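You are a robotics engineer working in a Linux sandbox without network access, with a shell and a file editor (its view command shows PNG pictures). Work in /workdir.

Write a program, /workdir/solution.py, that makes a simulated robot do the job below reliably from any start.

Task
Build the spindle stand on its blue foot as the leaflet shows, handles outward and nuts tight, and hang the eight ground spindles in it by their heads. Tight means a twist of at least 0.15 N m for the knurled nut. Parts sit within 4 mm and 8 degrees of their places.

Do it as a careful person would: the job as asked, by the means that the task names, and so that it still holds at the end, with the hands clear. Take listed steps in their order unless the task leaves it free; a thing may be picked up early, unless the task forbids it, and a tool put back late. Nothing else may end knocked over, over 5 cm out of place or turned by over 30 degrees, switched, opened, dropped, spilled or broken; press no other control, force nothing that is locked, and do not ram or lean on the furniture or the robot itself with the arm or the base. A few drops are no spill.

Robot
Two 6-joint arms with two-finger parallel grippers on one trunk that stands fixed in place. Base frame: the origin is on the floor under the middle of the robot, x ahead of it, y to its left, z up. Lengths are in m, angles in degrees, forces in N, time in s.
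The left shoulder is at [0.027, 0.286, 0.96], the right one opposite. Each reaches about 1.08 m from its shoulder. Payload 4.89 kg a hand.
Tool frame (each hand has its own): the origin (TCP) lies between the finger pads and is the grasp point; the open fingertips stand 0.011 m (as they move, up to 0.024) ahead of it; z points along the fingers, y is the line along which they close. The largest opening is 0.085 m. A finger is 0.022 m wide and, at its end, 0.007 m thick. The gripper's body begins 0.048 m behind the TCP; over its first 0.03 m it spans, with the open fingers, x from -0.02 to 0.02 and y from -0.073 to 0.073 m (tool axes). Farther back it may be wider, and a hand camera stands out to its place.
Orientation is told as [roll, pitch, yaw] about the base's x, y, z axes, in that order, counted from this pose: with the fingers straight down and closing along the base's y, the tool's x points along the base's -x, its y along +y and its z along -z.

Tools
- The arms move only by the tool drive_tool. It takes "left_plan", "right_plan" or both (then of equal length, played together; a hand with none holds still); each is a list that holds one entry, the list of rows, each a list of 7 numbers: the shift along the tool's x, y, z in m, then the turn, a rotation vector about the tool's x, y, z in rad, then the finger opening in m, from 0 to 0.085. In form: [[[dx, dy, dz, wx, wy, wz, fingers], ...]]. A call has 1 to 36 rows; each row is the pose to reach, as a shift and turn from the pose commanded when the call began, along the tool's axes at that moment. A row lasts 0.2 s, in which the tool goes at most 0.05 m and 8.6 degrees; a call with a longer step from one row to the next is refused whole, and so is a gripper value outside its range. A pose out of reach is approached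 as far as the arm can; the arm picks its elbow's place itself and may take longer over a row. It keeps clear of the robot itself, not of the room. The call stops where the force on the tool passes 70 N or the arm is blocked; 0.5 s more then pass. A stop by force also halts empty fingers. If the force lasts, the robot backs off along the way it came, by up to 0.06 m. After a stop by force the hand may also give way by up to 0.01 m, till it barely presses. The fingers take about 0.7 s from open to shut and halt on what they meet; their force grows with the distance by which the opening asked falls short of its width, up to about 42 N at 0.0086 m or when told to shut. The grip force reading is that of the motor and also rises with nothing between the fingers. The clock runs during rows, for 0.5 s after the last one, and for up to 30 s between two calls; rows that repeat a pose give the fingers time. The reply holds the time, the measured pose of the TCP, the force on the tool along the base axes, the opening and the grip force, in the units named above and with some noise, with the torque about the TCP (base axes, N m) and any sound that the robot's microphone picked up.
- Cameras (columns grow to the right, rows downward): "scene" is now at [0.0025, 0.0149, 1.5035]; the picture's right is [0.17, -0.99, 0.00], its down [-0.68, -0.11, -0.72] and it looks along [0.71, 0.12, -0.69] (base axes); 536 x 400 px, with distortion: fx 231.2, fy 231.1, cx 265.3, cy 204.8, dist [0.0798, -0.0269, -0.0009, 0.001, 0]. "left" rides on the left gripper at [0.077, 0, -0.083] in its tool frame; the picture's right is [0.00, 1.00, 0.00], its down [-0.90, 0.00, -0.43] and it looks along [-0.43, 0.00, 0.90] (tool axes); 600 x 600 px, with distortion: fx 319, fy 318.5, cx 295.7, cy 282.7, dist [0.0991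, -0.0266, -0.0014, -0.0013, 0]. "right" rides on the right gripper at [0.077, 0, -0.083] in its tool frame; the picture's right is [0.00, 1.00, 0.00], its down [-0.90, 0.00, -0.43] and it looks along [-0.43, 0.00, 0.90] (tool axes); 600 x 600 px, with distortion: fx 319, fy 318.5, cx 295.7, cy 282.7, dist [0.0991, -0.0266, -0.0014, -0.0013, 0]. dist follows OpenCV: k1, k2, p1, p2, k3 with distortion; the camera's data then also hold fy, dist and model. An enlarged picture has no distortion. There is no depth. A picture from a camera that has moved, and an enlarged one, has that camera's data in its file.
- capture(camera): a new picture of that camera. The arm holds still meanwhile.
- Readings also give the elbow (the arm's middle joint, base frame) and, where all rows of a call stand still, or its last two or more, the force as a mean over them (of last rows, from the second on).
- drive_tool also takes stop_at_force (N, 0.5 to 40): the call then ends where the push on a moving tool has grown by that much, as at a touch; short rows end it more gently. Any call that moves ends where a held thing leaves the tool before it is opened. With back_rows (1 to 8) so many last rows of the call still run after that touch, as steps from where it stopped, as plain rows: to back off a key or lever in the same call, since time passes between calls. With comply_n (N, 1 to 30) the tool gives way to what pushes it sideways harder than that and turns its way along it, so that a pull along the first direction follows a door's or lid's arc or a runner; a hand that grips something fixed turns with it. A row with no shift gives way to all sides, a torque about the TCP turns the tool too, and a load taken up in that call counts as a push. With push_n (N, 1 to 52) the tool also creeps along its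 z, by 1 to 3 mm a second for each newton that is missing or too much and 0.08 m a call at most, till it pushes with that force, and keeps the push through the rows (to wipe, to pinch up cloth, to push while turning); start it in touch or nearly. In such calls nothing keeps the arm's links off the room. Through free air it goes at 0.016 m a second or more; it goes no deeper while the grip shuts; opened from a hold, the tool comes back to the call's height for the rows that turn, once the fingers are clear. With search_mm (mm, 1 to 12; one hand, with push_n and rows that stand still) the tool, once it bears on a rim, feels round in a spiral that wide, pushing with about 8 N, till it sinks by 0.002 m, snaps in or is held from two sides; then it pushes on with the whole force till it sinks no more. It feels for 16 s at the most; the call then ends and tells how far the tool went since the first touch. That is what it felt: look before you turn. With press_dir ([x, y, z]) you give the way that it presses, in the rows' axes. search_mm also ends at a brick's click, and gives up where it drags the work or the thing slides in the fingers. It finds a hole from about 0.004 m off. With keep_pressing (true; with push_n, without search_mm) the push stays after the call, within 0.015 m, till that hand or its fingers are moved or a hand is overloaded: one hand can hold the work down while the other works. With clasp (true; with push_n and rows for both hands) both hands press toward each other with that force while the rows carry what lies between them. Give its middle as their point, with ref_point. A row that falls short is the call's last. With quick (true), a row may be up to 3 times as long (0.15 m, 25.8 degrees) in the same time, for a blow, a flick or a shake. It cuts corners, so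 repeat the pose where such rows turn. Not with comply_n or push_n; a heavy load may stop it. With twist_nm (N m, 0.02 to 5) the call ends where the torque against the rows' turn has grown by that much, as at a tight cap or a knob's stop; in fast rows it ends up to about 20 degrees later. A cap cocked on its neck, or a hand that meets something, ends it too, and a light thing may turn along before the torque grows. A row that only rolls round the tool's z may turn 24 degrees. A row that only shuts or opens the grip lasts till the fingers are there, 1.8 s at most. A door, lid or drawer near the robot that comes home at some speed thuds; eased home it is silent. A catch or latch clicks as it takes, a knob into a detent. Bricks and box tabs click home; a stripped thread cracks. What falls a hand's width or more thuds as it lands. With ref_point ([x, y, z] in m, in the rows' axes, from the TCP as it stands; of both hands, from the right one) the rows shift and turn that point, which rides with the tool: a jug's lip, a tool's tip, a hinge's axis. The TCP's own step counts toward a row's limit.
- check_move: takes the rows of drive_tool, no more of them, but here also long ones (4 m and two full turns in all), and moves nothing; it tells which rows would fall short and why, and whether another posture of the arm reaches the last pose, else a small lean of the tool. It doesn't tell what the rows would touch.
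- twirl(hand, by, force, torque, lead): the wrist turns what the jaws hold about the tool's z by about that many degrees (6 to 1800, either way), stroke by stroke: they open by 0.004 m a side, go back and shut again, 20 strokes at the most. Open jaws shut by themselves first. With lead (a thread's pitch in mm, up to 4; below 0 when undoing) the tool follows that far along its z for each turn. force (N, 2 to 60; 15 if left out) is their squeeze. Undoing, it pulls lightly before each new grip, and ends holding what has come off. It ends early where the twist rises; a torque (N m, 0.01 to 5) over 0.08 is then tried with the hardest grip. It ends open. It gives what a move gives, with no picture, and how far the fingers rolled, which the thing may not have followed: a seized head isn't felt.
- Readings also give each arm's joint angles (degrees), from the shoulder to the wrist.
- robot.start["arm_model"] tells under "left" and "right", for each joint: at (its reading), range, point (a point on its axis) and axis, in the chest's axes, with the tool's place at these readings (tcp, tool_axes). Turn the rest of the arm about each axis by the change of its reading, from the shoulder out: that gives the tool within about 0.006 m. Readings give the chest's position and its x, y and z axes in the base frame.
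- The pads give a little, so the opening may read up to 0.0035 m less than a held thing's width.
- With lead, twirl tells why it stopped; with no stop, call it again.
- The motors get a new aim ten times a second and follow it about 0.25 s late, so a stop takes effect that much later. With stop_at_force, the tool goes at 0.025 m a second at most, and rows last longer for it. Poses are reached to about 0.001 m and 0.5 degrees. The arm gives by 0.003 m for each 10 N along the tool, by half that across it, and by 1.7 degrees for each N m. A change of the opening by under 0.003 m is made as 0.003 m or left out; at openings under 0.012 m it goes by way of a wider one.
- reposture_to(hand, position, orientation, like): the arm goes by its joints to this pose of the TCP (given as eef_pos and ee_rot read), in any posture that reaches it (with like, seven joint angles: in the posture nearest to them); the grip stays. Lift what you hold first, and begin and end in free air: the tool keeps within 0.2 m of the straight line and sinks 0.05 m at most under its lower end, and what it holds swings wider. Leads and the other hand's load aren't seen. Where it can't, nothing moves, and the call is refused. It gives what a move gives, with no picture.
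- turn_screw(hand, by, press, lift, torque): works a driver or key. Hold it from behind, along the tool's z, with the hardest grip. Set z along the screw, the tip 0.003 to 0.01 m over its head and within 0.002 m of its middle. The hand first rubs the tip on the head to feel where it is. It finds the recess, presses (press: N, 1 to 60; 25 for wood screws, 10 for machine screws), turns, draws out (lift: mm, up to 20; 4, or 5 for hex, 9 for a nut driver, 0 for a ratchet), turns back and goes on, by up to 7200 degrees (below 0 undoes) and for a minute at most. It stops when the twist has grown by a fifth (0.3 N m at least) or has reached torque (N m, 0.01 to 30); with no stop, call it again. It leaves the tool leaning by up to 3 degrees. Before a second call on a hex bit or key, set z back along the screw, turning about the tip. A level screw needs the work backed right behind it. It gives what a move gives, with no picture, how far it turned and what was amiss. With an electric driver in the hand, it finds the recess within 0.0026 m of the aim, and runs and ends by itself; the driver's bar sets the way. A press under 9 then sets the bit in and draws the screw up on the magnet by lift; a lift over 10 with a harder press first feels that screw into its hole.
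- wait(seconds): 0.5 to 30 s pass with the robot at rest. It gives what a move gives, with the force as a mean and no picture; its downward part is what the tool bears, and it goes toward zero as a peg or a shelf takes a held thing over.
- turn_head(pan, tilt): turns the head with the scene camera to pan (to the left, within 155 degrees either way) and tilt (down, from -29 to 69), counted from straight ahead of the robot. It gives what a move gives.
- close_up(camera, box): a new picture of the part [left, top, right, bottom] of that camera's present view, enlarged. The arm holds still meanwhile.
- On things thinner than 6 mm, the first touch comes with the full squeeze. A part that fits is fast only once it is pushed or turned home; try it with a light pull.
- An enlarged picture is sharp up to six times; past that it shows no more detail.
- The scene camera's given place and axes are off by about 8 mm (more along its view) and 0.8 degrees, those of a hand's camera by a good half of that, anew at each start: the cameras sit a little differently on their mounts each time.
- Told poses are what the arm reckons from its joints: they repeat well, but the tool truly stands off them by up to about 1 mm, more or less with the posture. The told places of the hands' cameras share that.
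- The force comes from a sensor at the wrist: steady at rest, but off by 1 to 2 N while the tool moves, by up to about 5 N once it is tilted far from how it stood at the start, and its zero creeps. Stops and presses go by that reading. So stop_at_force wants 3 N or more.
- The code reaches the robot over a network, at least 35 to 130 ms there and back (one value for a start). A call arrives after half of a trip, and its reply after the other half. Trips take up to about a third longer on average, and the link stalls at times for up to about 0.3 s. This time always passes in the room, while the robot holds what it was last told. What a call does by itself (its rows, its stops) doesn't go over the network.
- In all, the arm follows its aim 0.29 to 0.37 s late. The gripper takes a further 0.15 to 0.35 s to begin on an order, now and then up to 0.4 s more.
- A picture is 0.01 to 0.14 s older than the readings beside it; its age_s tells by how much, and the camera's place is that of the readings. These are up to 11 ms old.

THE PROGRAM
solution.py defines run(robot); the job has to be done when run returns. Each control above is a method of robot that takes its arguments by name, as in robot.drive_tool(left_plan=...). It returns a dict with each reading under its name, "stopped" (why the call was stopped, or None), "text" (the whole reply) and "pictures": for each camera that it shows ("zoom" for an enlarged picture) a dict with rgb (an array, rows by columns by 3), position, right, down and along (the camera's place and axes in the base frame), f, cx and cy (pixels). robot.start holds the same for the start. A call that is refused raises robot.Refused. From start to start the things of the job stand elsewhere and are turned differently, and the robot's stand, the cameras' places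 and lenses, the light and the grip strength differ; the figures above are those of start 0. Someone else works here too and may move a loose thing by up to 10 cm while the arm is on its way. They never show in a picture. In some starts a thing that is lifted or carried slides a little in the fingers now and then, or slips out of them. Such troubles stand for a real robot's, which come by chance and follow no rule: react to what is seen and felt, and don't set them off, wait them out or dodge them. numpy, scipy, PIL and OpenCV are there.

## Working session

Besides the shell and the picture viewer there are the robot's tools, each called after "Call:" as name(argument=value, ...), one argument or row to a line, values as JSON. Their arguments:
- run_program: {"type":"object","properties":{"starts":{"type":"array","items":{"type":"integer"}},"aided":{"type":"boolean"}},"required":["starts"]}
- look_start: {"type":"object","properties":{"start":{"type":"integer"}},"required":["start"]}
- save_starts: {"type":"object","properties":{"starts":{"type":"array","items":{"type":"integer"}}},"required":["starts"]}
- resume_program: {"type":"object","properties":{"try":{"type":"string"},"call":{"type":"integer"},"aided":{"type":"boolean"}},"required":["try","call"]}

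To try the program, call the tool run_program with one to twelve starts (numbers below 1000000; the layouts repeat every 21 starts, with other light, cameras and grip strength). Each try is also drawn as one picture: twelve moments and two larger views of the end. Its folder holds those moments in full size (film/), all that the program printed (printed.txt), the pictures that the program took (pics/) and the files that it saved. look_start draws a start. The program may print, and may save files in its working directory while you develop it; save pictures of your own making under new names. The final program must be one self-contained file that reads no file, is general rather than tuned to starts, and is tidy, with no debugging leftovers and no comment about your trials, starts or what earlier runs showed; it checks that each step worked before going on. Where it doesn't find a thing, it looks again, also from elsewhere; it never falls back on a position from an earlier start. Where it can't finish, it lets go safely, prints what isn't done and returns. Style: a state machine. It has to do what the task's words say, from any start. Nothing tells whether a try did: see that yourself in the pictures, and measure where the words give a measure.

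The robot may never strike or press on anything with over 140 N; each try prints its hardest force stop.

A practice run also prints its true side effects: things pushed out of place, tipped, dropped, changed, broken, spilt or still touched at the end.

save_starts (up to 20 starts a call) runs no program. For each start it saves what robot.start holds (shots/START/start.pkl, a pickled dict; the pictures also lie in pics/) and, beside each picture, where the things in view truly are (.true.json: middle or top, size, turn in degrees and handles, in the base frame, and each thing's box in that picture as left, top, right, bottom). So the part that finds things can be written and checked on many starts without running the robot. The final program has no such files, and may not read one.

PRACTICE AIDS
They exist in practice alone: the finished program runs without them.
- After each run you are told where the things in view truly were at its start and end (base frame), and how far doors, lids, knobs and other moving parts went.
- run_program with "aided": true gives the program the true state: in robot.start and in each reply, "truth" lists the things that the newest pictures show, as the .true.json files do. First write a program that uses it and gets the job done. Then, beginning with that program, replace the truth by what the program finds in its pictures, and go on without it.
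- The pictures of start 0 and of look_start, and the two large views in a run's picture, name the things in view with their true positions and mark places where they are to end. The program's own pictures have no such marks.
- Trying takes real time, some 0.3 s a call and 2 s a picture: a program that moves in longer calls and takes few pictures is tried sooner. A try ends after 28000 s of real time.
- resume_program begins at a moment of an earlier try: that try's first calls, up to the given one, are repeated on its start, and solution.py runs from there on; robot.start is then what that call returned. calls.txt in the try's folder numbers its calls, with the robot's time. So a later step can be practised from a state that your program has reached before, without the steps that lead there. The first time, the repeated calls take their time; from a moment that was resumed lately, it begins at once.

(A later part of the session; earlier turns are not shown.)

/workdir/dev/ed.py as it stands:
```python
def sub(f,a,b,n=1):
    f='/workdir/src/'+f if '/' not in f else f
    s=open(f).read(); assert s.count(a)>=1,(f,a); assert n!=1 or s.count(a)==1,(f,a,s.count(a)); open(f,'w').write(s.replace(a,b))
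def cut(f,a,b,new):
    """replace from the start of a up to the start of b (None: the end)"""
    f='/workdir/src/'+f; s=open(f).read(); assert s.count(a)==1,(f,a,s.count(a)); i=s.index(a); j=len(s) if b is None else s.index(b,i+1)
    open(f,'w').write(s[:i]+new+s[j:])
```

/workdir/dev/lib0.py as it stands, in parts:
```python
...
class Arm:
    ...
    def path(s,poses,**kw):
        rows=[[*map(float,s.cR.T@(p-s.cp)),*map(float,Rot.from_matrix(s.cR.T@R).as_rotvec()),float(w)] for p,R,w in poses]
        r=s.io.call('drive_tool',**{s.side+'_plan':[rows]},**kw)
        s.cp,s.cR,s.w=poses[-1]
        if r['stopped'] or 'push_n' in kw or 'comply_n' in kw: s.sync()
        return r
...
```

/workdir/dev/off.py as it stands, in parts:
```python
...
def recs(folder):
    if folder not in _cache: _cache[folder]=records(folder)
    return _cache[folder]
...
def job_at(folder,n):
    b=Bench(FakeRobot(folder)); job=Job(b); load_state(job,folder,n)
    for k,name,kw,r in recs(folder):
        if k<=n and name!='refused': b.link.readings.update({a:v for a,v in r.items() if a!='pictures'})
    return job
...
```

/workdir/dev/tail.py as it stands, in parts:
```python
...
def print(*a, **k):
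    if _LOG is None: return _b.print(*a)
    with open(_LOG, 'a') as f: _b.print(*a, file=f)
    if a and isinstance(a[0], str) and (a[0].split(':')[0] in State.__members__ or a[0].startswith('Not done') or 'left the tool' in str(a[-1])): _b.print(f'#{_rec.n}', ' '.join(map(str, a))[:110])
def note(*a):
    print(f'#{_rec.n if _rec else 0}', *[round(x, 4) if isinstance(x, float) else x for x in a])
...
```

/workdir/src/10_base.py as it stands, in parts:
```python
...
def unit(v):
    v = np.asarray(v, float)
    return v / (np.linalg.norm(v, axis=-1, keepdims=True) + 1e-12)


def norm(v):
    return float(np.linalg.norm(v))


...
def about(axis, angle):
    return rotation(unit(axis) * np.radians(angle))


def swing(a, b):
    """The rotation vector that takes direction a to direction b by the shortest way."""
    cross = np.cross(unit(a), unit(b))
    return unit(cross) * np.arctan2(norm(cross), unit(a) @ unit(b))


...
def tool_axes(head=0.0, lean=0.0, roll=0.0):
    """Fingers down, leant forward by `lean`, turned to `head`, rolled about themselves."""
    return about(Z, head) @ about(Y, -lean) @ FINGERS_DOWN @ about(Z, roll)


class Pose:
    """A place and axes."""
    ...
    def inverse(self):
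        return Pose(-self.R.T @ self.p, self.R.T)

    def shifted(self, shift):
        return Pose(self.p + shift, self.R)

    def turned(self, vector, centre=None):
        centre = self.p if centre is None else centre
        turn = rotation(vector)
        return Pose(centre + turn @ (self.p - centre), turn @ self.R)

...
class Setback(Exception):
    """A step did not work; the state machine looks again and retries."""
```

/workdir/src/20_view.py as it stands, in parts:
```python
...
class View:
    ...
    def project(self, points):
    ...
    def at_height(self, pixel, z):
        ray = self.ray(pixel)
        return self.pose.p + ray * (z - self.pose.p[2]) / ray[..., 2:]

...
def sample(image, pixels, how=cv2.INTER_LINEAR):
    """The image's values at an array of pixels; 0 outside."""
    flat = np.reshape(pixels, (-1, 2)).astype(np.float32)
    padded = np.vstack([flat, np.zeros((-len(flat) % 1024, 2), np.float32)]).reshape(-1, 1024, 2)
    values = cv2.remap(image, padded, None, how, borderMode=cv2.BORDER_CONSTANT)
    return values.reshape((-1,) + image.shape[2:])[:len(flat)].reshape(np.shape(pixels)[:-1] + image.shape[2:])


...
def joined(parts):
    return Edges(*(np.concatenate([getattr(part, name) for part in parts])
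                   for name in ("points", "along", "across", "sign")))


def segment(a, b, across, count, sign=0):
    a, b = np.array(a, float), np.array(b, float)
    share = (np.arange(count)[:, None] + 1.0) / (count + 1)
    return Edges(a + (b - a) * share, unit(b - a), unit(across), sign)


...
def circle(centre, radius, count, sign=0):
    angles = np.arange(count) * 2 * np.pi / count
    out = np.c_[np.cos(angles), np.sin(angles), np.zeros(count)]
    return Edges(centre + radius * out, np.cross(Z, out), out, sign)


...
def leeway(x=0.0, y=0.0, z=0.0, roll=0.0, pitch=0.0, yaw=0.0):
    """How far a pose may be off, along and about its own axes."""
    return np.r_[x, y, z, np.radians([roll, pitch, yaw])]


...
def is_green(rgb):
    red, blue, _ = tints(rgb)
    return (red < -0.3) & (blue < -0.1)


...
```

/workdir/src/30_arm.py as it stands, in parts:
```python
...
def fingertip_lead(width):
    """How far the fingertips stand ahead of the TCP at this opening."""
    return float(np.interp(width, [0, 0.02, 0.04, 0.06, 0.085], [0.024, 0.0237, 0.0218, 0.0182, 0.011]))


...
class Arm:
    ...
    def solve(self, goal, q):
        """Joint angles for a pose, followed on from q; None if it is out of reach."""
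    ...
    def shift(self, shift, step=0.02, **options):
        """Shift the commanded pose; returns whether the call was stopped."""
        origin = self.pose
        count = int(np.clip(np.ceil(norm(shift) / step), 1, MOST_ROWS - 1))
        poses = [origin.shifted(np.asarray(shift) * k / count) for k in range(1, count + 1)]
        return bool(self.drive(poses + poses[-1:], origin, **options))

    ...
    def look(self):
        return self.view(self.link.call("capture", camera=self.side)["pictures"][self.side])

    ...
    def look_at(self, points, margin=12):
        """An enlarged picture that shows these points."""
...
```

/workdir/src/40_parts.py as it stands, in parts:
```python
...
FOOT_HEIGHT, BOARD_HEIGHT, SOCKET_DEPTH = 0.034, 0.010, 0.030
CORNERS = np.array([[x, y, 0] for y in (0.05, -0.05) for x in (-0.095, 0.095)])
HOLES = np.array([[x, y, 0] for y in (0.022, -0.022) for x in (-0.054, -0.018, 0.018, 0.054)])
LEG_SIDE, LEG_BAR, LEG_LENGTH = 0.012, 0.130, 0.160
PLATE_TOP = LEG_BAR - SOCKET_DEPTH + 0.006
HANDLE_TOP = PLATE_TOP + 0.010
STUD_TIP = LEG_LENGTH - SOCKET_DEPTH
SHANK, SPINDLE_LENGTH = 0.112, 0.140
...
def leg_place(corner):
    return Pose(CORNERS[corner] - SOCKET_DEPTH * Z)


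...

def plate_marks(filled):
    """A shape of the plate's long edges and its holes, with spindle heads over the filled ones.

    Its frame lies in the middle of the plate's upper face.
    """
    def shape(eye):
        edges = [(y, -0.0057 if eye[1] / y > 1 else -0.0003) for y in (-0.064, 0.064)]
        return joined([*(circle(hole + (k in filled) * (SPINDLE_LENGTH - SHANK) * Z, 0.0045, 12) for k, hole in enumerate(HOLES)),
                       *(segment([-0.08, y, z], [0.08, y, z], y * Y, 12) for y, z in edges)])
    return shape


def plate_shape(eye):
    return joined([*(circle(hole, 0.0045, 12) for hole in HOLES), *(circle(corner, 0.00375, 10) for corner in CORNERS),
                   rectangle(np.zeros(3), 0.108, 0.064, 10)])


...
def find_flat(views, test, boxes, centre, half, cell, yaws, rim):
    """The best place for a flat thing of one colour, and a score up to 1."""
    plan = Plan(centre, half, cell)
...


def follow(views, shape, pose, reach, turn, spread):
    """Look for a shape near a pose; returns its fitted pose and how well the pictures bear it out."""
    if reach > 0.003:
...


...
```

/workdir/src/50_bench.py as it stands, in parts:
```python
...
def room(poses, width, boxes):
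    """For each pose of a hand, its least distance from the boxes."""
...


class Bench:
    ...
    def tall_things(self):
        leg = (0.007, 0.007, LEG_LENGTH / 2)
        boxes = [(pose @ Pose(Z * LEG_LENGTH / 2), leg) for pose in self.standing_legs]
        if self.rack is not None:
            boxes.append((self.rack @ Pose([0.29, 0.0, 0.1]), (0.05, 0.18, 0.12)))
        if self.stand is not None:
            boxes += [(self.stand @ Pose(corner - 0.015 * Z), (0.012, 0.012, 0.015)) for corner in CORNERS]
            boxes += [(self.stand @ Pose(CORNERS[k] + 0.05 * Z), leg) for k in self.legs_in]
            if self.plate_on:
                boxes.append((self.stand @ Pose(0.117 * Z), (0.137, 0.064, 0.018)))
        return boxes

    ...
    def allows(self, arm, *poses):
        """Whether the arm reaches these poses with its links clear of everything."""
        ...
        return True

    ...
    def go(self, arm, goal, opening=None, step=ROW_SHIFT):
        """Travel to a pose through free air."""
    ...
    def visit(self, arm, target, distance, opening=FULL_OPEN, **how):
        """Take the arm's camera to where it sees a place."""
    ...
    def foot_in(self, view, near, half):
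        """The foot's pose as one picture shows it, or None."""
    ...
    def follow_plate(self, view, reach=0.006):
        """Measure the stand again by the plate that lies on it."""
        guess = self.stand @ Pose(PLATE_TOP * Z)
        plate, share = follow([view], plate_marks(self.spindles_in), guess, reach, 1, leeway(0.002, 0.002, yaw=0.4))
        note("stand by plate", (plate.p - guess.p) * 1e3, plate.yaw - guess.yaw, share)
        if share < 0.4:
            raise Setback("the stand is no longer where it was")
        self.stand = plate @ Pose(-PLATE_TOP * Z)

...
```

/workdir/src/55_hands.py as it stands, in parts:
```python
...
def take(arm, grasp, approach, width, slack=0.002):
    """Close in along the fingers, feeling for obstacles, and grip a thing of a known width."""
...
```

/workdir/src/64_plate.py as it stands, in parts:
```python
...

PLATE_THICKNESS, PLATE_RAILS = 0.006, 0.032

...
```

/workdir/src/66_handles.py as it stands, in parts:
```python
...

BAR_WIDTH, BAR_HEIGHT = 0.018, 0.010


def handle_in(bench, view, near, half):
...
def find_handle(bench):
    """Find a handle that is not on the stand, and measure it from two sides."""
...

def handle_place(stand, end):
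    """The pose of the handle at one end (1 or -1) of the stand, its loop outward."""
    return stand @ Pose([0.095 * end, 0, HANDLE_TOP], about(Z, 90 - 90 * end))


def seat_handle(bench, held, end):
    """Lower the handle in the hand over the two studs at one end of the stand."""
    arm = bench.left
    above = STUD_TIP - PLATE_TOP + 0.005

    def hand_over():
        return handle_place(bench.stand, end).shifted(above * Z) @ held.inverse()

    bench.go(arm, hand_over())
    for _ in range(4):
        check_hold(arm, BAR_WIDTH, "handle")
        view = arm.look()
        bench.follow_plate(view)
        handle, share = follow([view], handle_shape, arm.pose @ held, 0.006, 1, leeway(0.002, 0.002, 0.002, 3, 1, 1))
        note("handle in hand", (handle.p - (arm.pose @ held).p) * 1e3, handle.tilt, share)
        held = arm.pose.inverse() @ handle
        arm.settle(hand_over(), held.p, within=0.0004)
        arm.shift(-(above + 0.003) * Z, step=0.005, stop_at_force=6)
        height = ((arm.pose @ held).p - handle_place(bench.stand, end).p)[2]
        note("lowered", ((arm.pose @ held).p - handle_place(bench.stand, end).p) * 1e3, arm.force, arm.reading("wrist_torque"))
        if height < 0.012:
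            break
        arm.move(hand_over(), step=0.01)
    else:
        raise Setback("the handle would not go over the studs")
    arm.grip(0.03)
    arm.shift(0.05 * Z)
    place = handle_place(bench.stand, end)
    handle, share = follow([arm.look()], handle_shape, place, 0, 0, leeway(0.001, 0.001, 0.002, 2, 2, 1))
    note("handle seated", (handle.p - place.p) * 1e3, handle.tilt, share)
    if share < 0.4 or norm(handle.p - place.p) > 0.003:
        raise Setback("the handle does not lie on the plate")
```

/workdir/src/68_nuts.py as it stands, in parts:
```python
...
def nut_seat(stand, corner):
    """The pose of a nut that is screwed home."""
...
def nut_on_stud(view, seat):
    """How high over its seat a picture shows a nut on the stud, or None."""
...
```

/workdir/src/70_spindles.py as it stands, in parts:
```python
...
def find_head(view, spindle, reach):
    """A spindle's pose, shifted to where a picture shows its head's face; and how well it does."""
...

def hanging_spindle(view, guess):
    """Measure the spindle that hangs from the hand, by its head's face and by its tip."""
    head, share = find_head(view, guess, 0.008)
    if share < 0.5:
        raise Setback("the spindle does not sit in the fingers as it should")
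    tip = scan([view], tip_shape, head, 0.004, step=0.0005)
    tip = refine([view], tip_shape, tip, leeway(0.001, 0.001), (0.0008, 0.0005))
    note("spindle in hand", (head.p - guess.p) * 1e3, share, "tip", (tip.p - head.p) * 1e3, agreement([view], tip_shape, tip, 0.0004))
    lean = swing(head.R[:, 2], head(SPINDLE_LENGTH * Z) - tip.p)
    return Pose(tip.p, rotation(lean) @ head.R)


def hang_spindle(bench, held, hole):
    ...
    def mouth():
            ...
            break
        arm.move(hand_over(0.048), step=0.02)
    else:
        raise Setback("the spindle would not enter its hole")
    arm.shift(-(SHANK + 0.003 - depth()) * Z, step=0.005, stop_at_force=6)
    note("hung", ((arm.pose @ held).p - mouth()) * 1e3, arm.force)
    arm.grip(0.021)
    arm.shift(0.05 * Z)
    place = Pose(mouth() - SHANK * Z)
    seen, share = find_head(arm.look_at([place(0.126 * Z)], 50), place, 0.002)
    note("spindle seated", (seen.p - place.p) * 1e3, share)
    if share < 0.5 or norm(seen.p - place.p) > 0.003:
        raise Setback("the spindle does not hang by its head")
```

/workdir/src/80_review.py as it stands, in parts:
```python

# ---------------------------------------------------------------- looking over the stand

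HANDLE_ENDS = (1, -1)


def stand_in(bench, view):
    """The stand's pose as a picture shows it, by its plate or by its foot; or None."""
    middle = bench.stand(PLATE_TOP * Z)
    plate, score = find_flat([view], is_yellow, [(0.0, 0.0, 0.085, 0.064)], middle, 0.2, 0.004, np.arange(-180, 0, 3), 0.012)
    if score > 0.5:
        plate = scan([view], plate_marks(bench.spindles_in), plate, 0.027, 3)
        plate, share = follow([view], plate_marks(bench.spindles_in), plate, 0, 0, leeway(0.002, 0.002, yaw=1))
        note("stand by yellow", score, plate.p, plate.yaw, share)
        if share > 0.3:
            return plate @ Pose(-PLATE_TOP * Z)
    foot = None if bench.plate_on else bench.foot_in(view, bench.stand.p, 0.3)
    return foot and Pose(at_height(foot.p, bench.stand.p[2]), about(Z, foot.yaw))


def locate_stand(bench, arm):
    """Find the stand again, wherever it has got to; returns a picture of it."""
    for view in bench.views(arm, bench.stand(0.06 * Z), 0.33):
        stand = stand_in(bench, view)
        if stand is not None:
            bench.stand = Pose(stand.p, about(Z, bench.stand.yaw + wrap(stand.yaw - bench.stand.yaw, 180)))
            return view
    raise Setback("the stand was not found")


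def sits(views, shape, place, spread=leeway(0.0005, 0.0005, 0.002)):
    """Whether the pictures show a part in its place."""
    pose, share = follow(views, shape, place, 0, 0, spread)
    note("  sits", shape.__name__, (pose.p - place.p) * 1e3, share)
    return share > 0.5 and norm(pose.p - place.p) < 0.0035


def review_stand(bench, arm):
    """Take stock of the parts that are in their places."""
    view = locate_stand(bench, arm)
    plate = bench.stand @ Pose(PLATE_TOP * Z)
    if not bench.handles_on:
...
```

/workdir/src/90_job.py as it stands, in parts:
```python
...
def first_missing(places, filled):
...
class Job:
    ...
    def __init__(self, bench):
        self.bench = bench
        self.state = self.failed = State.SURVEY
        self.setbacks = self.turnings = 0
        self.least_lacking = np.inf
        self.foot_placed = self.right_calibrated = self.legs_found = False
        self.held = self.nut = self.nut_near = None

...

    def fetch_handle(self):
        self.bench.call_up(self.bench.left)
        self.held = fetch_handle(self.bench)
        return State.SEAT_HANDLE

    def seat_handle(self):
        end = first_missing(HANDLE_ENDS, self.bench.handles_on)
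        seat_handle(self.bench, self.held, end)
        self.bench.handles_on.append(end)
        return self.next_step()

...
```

```bash
cd /workdir; grep -E "nuts|#[0-9]+ nut \[|nut close" runs/023_start5/log.txt | cut -c1-200; python3 - <<'E'
import sys; sys.path.insert(0,'/workdir/dev')
from off import *
j=job_at('023_start7',246); a=j.bench.left
for head in (73.8,-106.2):
    g=Pose([0.709,0.385,0.768],tool_axes(head,7.8 if head>0 else -7.8))
    start=a.tool0.turned(swing(a.tool0.R[:,2],g.R[:,2])); q=a.solve(Pose(g.p,start.R),a.q0); q=a.solve(g,q)
    print(np.degrees(q),room([g],0.029,j.bench.tall_things()))
print(a.axes[5], a.tool0.R[:,2], np.cross(a.tool0.p-a.points[5],a.axes[5]))
E
```

```text
#272 nuts [array([ 0.7165, -0.0985,  0.7566]), array([0.6665, 0.0235, 0.7566]), array([ 0.6465, -0.0785,  0.7566]), array([ 0.6505, -0.1985,  0.7566])]
#281 nut [0.6636 0.0212 0.7592] [-0.0224 -0.0269  0.9994] 2.0067 0.8348
#286 nut close [-1.028  0.787  0.   ] 0.9474
#308 nuts [array([ 0.7167, -0.098 ,  0.7566]), array([ 0.6467, -0.078 ,  0.7566]), array([ 0.6487, -0.198 ,  0.7566])]
#317 nut [ 0.6464 -0.0794  0.7492] [-0.003  -0.0324  0.9995] 1.8631 0.8023
#322 nut close [-1.2355  1.3118  0.    ] 1.0
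#342 nuts [array([ 0.7163, -0.0979,  0.7566]), array([ 0.6503, -0.1999,  0.7566])]
#351 nut [ 0.7151 -0.0986  0.7592] [-0.0315 -0.0352  0.9989] 2.709 0.8285
#356 nut close [ 4.1201 -4.9913  0.    ] 0.0704
#369 nuts [array([ 0.7183, -0.0016,  0.7566]), array([ 0.6503, -0.1996,  0.7566])]
#378 nut [ 0.7175 -0.0022  0.7593] [-0.0268 -0.0196  0.9994] 1.9048 0.7721
#383 nut close [-1.1681  1.0405  0.    ] 0.9737
#403 nuts [array([ 0.6504, -0.1997,  0.7566])]
#412 nut [ 0.6473 -0.202   0.7506] [-0.8986 -0.0906  0.4294] 64.5723 0.8444
#415 nut close [ 0.0974 -0.5262  0.1184] 0.9342
#437 nut [ 0.717  -0.0238  0.7591] [-0.037  -0.0245  0.999 ] 2.5419 0.8355
#442 nut close [-1.1299  0.6522  0.    ] 0.92
[ -6.0899  38.573   99.0245 140.5758  97.2108  67.5181] [0.0011]
[  -6.1067   38.566    99.034   140.5801   97.2106 -112.4966] [0.]
[-0.0001 -0.0004  1.    ] [ 0.0001  0.0004 -1.    ] [ 0.     -0.0001 -0.    ]
```

```bash
cd /workdir; python3 - <<'E'
import sys; sys.path.insert(0,'/workdir/dev')
from ed import *
cut('40_parts.py','def plate_marks','def plate_shape','''def slab_side(eye, middle, run, out, depth):
    """The outline of one side of a slab: its lower edge if that side shows from the eye, else its upper one."""
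    middle = middle - (depth - 0.0003 if (eye - middle) @ out > 0 else 0.0003) * Z
    return segment(middle - run, middle + run, out, 12)


def plate_with(handles, spindles):
    """A shape of the plate with some handles and spindles; its frame lies in the middle of its upper face."""
    def shape(eye):
        parts = [slab_side(eye, 0.064 * out, 0.08 * X, out, PLATE_THICKNESS) for out in (Y, -Y)]
        parts += [slab_side(eye, 0.086 * end * X + BAR_HEIGHT * Z, 0.035 * Y, -end * X, BAR_HEIGHT) if end in handles
                  else slab_side(eye, 0.108 * end * X, 0.05 * Y, end * X, PLATE_THICKNESS) for end in HANDLE_ENDS]
        parts += [circle(hole + (SPINDLE_LENGTH - SHANK) * Z, 0.0015, 6, 1) if k in spindles else circle(hole, 0.0045, 12)
                  for k, hole in enumerate(HOLES)]
        return joined(parts)
    return shape


''')
sub('40_parts.py','''PLATE_TOP = LEG_BAR - SOCKET_DEPTH + 0.006
HANDLE_TOP = PLATE_TOP + 0.010
''','''PLATE_THICKNESS, BAR_WIDTH, BAR_HEIGHT = 0.006, 0.018, 0.010
PLATE_TOP = LEG_BAR - SOCKET_DEPTH + PLATE_THICKNESS
HANDLE_TOP, HANDLE_ENDS = PLATE_TOP + BAR_HEIGHT, (1, -1)
''')
sub('64_plate.py','PLATE_THICKNESS, PLATE_RAILS = 0.006, 0.032','PLATE_RAILS = 0.032')
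sub('66_handles.py','''BAR_WIDTH, BAR_HEIGHT = 0.018, 0.010

''','')
sub('50_bench.py','plate_marks(self.spindles_in)','plate_with(self.handles_on, self.spindles_in)')
sub('50_bench.py','''                boxes.append((self.stand @ Pose(0.117 * Z), (0.137, 0.064, 0.018)))
''','''                boxes.append((self.stand @ Pose(0.117 * Z), (0.108, 0.064, 0.018)))
            boxes += [(self.stand @ Pose([0.12 * end, 0, 0.111]), (0.013, 0.034, 0.005)) for end in self.handles_on]
''')
cut('66_handles.py','def fetch_handle','def seat_handle','''def handle_place(stand, end):
    """The pose of the handle at one end (1 or -1) of the stand, its loop outward."""
    return stand @ Pose([0.095 * end, 0, HANDLE_TOP], about(Z, 90 - 90 * end))


def handle_grasp(bench, handle):
    """The plainest grasp on a handle's bar that has room and suits a free end of the stand.

    Returns the grasp, the opening for it, the handle's pose in the hand once the jaws
    have turned it square with them, and that end.
    """
    arm, ends = bench.left, [end for end in HANDLE_ENDS if end not in bench.handles_on]
    ways = product((90, -90), range(-45, 46, 15), (0, 0.02, -0.02), range(-14, 15, 7))
    for head, lean, aside, twist in sorted(ways, key=lambda way: abs(way[1]) / 20 + abs(way[2]) / 0.02 + abs(way[3]) / 6):
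        axes = tool_axes(head, lean)
        corner = fingertip_lead(BAR_WIDTH) * axes[:, 2] - 0.011 * abs(axes[2, 0]) * Z
        hold = Pose(aside * Y + (0.0015 - BAR_HEIGHT) * Z - corner, axes)
        grasp = handle @ hold.turned(np.radians(twist) * Z, aside * Y)
        opening = BAR_WIDTH + 0.011 + 0.022 * np.sin(np.radians(abs(twist)))
        way_in = [grasp.shifted(-back * grasp.R[:, 2]) for back in (0, 0.03, 0.06, 0.09)]
        if room(way_in, opening, bench.tall_things()).min() < 0.01 or not bench.allows(arm, *way_in[::3]):
            continue
        for end in ends:
            places = [(handle_place(bench.stand, end) @ hold).turned(np.radians(slack) * Z) for slack in (-3, 3)]
            if bench.allows(arm, *places, places[0].shifted(0.06 * Z)):
                note("handle grasp", head, lean, aside, twist, end)
                return grasp, opening, hold.inverse(), end
    raise Setback("there is no way to take hold of the handle")


def fetch_handle(bench):
    """Take a handle by its bar; returns its pose in the hand and the end of the stand that it is for."""
    arm, handle = bench.left, find_handle(bench)
    grasp, opening, held, end = handle_grasp(bench, handle)
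    bench.go(arm, grasp.shifted(-0.03 * grasp.R[:, 2]), opening)
    seen, share = follow([arm.look()], handle_shape, handle, 0, 0, leeway(0.001, 0.001, yaw=1))
    note("handle close", (seen.p - handle.p) * 1e3, share)
    if share < 0.4:
        raise Setback("the handle is no longer where it was")
    take(arm, seen @ handle.inverse() @ grasp, 0.03, BAR_WIDTH, slack=0.005)
    arm.load = held(np.array(list(product((0.0, 0.033), np.linspace(-0.058, 0.058, 5), (-0.005,)))))
    arm.shift(0.03 * unit(Z - arm.pose.R[:, 2]), step=0.01)
    return held, end


''')
sub('90_job.py','self.held = fetch_handle(self.bench)','self.held, self.end = fetch_handle(self.bench)')
sub('90_job.py','''        end = first_missing(HANDLE_ENDS, self.bench.handles_on)
        seat_handle(self.bench, self.held, end)
        self.bench.handles_on.append(end)''','''        seat_handle(self.bench, self.held, self.end)
        self.bench.handles_on.append(self.end)''')
sub('90_job.py','self.held = self.nut = self.nut_near = None','self.held = self.end = self.nut = self.nut_near = None')
open('src/80_review.py','w').write('''

# ---------------------------------------------------------------- looking over the stand


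def stand_in(bench, view):
    """The stand's pose as a picture shows it, by its plate once that is on, else by its foot; or None."""
    if not bench.plate_on:
        foot = bench.foot_in(view, bench.stand.p, 0.3)
        return foot and Pose(at_height(foot.p, bench.stand.p[2]), about(Z, foot.yaw))
    middle, shape = bench.stand(PLATE_TOP * Z), plate_with(bench.handles_on, bench.spindles_in)
    plate, score = find_flat([view], is_yellow, [(0.0, 0.0, 0.085, 0.064)], middle, 0.2, 0.004,
                             bench.stand.yaw + np.arange(-90, 90, 3), 0.012)
    plate, share = follow([view], shape, plate, 0.027, 3, leeway(0.002, 0.002, yaw=1))
    note("stand by yellow", score, plate.p, plate.yaw, share)
    return plate @ Pose(-PLATE_TOP * Z) if score > 0.5 and share > 0.45 else None


def locate_stand(bench, arm):
    """Find the stand again, wherever it has got to."""
    for view in bench.views(arm, bench.stand(0.06 * Z), 0.33):
        stand = stand_in(bench, view)
        if stand is not None:
            bench.stand = stand
            return
    raise Setback("the stand was not found")


def sits(views, shape, place):
    """Whether the pictures show a part in its place."""
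    pose, share = follow(views, shape, place, 0, 0, leeway(0.0005, 0.0005, 0.002))
    note("  sits", shape.__name__, (pose.p - place.p) * 1e3, share)
    return share > 0.55 and norm(pose.p - place.p) < 0.0035


def review_frame(bench, arm):
    """Take stock of the legs, and see whether the plate lies on them."""
    views = [bench.view(arm, bench.stand(0.06 * Z), 0.3, lean=lean, turn=turn) for lean, turn in ((0, 0), (35, 25))]
    bench.plate_on = len(bench.legs_in) == len(CORNERS) and sits(views, plate_shape, bench.stand @ Pose(PLATE_TOP * Z))
    if len(bench.legs_in) < len(CORNERS):
        bench.legs_in = [k for k in range(len(CORNERS)) if sits(views, leg_shape, bench.stand @ leg_place(k))]


def parts_at_end(bench, view, end):
    """What a picture shows in place at one end of the plate: the handle, nuts with their heights, spindles."""
    plate = bench.stand @ Pose(PLATE_TOP * Z)
    plate = follow([view], plate_with(bench.handles_on, bench.spindles_in), plate, 0.005, 0, leeway(0.002, 0.002))[0]
    stand, found = plate @ Pose(-PLATE_TOP * Z), {}
    marks = handle_place(stand, end)([[x, y, z] for x, z in ((-0.005, 0), (0.005, 0), (0.0335, -0.003))
                                      for y in np.linspace(-0.02, 0.02, 7)])
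    if is_green(sample(view.image, view.project(marks))).mean() > 0.85:
        found["handle", end] = 0.0
    for k in np.nonzero(CORNERS[:, 0] * end > 0)[0].tolist():
        height = nut_on_stud(view, nut_seat(stand, k))
        if height is not None:
            found["nut", k] = height
    for k in np.nonzero(HOLES[:, 0] * end > 0)[0].tolist():
        if hangs(view, stand(HOLES[k] + PLATE_TOP * Z)):
            found["spindle", k] = 0.0
    return found


def review_top(bench, arm):
    """Take stock of the parts on the plate; one that seems to be missing is looked for from other sides."""
    expected = {*product(["handle"], bench.handles_on), *product(["nut"], bench.nuts_on),
                *product(["spindle"], bench.spindles_in)}
    found = {}
    for lean, turn in ((0, 0), (20, 35), (20, -35)):
        for end in HANDLE_ENDS:
            bench.visit(arm, bench.stand([0.06 * end, 0, PLATE_TOP]), 0.22, lean=lean, turn=turn)
            view = arm.look_at(bench.stand([[x * end, y, HANDLE_TOP] for x in (0, 0.135) for y in (-0.065, 0.065)]))
            found.update(parts_at_end(bench, view, end))
        if expected <= set(found):
            break
    bench.handles_on, bench.nuts_on, bench.spindles_in = ([k for name, k in found if name == kind]
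                                                          for kind in ("handle", "nut", "spindle"))
    bench.nuts_tight = [k for k in bench.nuts_on if k in bench.nuts_tight and found["nut", k] < 0.003]


def review_stand(bench, arm):
    """Take stock of the parts that are in their places."""
    if not bench.plate_on:
        review_frame(bench, arm)
    locate_stand(bench, arm)
    if bench.plate_on:
        review_top(bench, arm)
    note("review", bench.legs_in, bench.plate_on, bench.handles_on, bench.nuts_on, bench.nuts_tight, bench.spindles_in)
''')
cut('70_spindles.py','    place = Pose(mouth() - SHANK * Z)',None,'''    if not hangs(arm.look_at([mouth() + 0.014 * Z], 50), mouth()):
        raise Setback("the spindle does not hang by its head")
''')
sub('70_spindles.py','def hanging_spindle(','''def hangs(view, mouth):
    """Whether a picture shows a spindle's head resting on the mouth of a hole."""
    place = Pose(mouth - SHANK * Z)
    seen, share = find_head(view, place, 0.002)
    note("  hangs", (seen.p - place.p) * 1e3, share)
    return share > 0.6 and norm(seen.p - place.p) < 0.0035


def hanging_spindle(''')
E
python3 - <<'E'
import sys; sys.path.insert(0,'/workdir/dev')
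from off import *
import re
for F in ('023_start3','023_start5'):
    txt=open(f'runs/{F}/log.txt').read()
    n0=int(re.search(r'#(\d+) INSPECT',txt).group(1)); b=job_at(F,n0).bench
    ns=[k for k,name,kw,r in recs(F) if k>n0 and r.get('pictures') and name in('capture','close_up')][:6]
    for n in ns:
        v=seen(F,n)
        if v.image.shape[0]==600 and v.f<330: s=stand_in(b,v); b.stand=s; end=1
        else: print(parts_at_end(b,v,end)); end=-end
F='023_start5'; b=job_at(F,356).bench; b.stand=stand_in(b,seen(F,360)); print(parts_at_end(b,seen(F,362),1),parts_at_end(b,seen(F,364),-1))
E
```

```text
#0 stand by yellow 0.8096 [0.712  0.1747 0.8787] -89.8348 0.7604
#0 nut on stud [ 0.0789 -0.0369  4.5491] 0.9079
#0 nut on stud [0.4202 0.7774 6.167 ] 0.9868
#0   hangs [ 0.3605  0.1659 -1.1411] 0.95
#0   hangs [ 0.2504  0.0972 -0.8821] 0.85
#0   hangs [ 0.5144  0.1691 -2.0253] 0.975
#0   hangs [ 0.4116  0.6841 -1.5406] 0.875
{('handle', 1): 0.0, ('nut', 1): np.float64(0.004549063859325075), ('nut', 3): np.float64(0.006167018217765885), ('spindle', 2): 0.0, ('spindle', 3): 0.0, ('spindle', 6): 0.0, ('spindle', 7): 0.0}
#0 nut on stud [ 0.2614 -0.2323  5.0137] 0.9079
#0 nut on stud [ 0.4553 -0.7313  9.2612] 0.9605
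#0   hangs [ 0.3937 -0.4222 -1.0723] 0.875
#0   hangs [-0.4356 -0.2728 -0.9675] 0.925
#0   hangs [ 0.3773 -0.6404 -1.6407] 0.85
#0   hangs [ 0.0773 -0.165  -1.4782] 0.95
{('handle', -1): 0.0, ('nut', 0): np.float64(0.005013657374498326), ('nut', 2): np.float64(0.009261223390282458), ('spindle', 0): 0.0, ('spindle', 1): 0.0, ('spindle', 4): 0.0, ('spindle', 5): 0.0}
#0 stand by yellow 0.8113 [0.7119 0.1747 0.8787] -89.9003 0.7708
#0 nut on stud [0.13   0.0521 4.4439] 0.9079
#0 nut on stud [0.5387 0.7628 6.1642] 1.0
#0   hangs [ 0.4029  0.1685 -1.4532] 0.95
#0   hangs [ 0.3671  0.0916 -1.2689] 0.925
#0   hangs [ 0.552   0.1206 -2.2248] 1.0
#0   hangs [ 0.5104  0.6825 -1.6868] 0.925
{('handle', 1): 0.0, ('nut', 1): np.float64(0.0044439498013529866), ('nut', 3): np.float64(0.006164194167949111), ('spindle', 2): 0.0, ('spindle', 3): 0.0, ('spindle', 6): 0.0, ('spindle', 7): 0.0}
#0 nut on stud [ 0.2548 -0.2216  4.8648] 0.8421
#0 nut on stud [ 0.1712 -0.0991  2.9966] 0.9342
#0   hangs [ 0.3583 -0.4789 -1.1296] 0.9
#0   hangs [-0.46   -0.27   -0.9215] 0.875
#0   hangs [ 0.391  -0.7489 -1.8236] 0.825
#0   hangs [ 0.0893 -0.2138 -1.412 ] 0.95
{('handle', -1): 0.0, ('nut', 0): np.float64(0.004864777683375787), ('nut', 2): np.float64(0.0029965951174824035), ('spindle', 0): 0.0, ('spindle', 1): 0.0, ('spindle', 4): 0.0, ('spindle', 5): 0.0}
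#0 stand by yellow 0.8214 [0.7391 0.2249 0.8786] -90.8515 0.7188
#0 nut on stud [ 0.2562 -0.2392  3.7498] 0.9605
#0 nut on stud [ 0.0605 -0.397   4.9241] 0.9737
#0   hangs [-0.0883  0.9179 -0.9415] 1.0
#0   hangs [ 0.4397  0.5383 -0.9421] 0.975
#0   hangs [ 0.0248 -0.1652 -1.5016] 0.975
#0   hangs [ 0.6715  0.9357 -1.4609] 0.925
{('handle', 1): 0.0, ('nut', 1): np.float64(0.003749786275145661), ('nut', 3): np.float64(0.004924108597670007), ('spindle', 2): 0.0, ('spindle', 3): 0.0, ('spindle', 6): 0.0, ('spindle', 7): 0.0}
#0 nut on stud [0.1044 0.0767 1.5824] 0.8947
#0 nut on stud [-0.5876 -0.538   4.8813] 0.8816
#0   hangs [ 0.5378  0.1883 -1.4372] 0.925
#0   hangs [ 0.4146 -0.4337 -1.1641] 0.925
#0   hangs [ 0.3919 -0.3804 -1.3345] 0.925
#0   hangs [-0.2353  0.0297 -1.4794] 0.975
{('handle', -1): 0.0, ('nut', 0): np.float64(0.0015823751800809749), ('nut', 2): np.float64(0.0048813302117778345), ('spindle', 0): 0.0, ('spindle', 1): 0.0, ('spindle', 4): 0.0, ('spindle', 5): 0.0}
#0 stand by yellow 0.8378 [0.7392 0.2249 0.8786] -90.8484 0.7188
#0 stand by yellow 0.6912 [0.7344 0.2249 0.8786] -90.6717 0.4167Traceback (most recent call last):
  File "<stdin>", line 10, in <module>
  File "<string>", line 2190, in stand_in
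TypeError: 'NoneType' object is not callable
```

```bash
cd /workdir; ls; wc -l src/*.py dev/*.py; cat dev/build.sh
```

```text
__pycache__
dev
pics
runs
shots
solution.py
src
start0
tab.py
   116 src/10_base.py
   347 src/20_view.py
   262 src/30_arm.py
   160 src/40_parts.py
   280 src/50_bench.py
    44 src/55_hands.py
    97 src/60_foot.py
   140 src/62_legs.py
    95 src/64_plate.py
   118 src/66_handles.py
   362 src/68_nuts.py
   158 src/70_spindles.py
    87 src/80_review.py
   259 src/90_job.py
     2 dev/all.py
    25 dev/col.py
    42 dev/e1.py
    37 dev/e2.py
    22 dev/e3.py
    12 dev/e4.py
     7 dev/e5.py
    22 dev/e6.py
     3 dev/e7.py
     7 dev/ed.py
    64 dev/lib0.py
    24 dev/m1.py
    30 dev/m2.py
    11 dev/mont.py
    13 dev/nuts_tab.py
    69 dev/off.py
    10 dev/quick.py
     2 dev/t.py
   103 dev/tail.py
    74 dev/vis0.py
  3104 total
#!/bin/bash
cd /workdir; cat src/*.py dev/tail.py "$@" > solution.py; python3 -m py_compile solution.py
```

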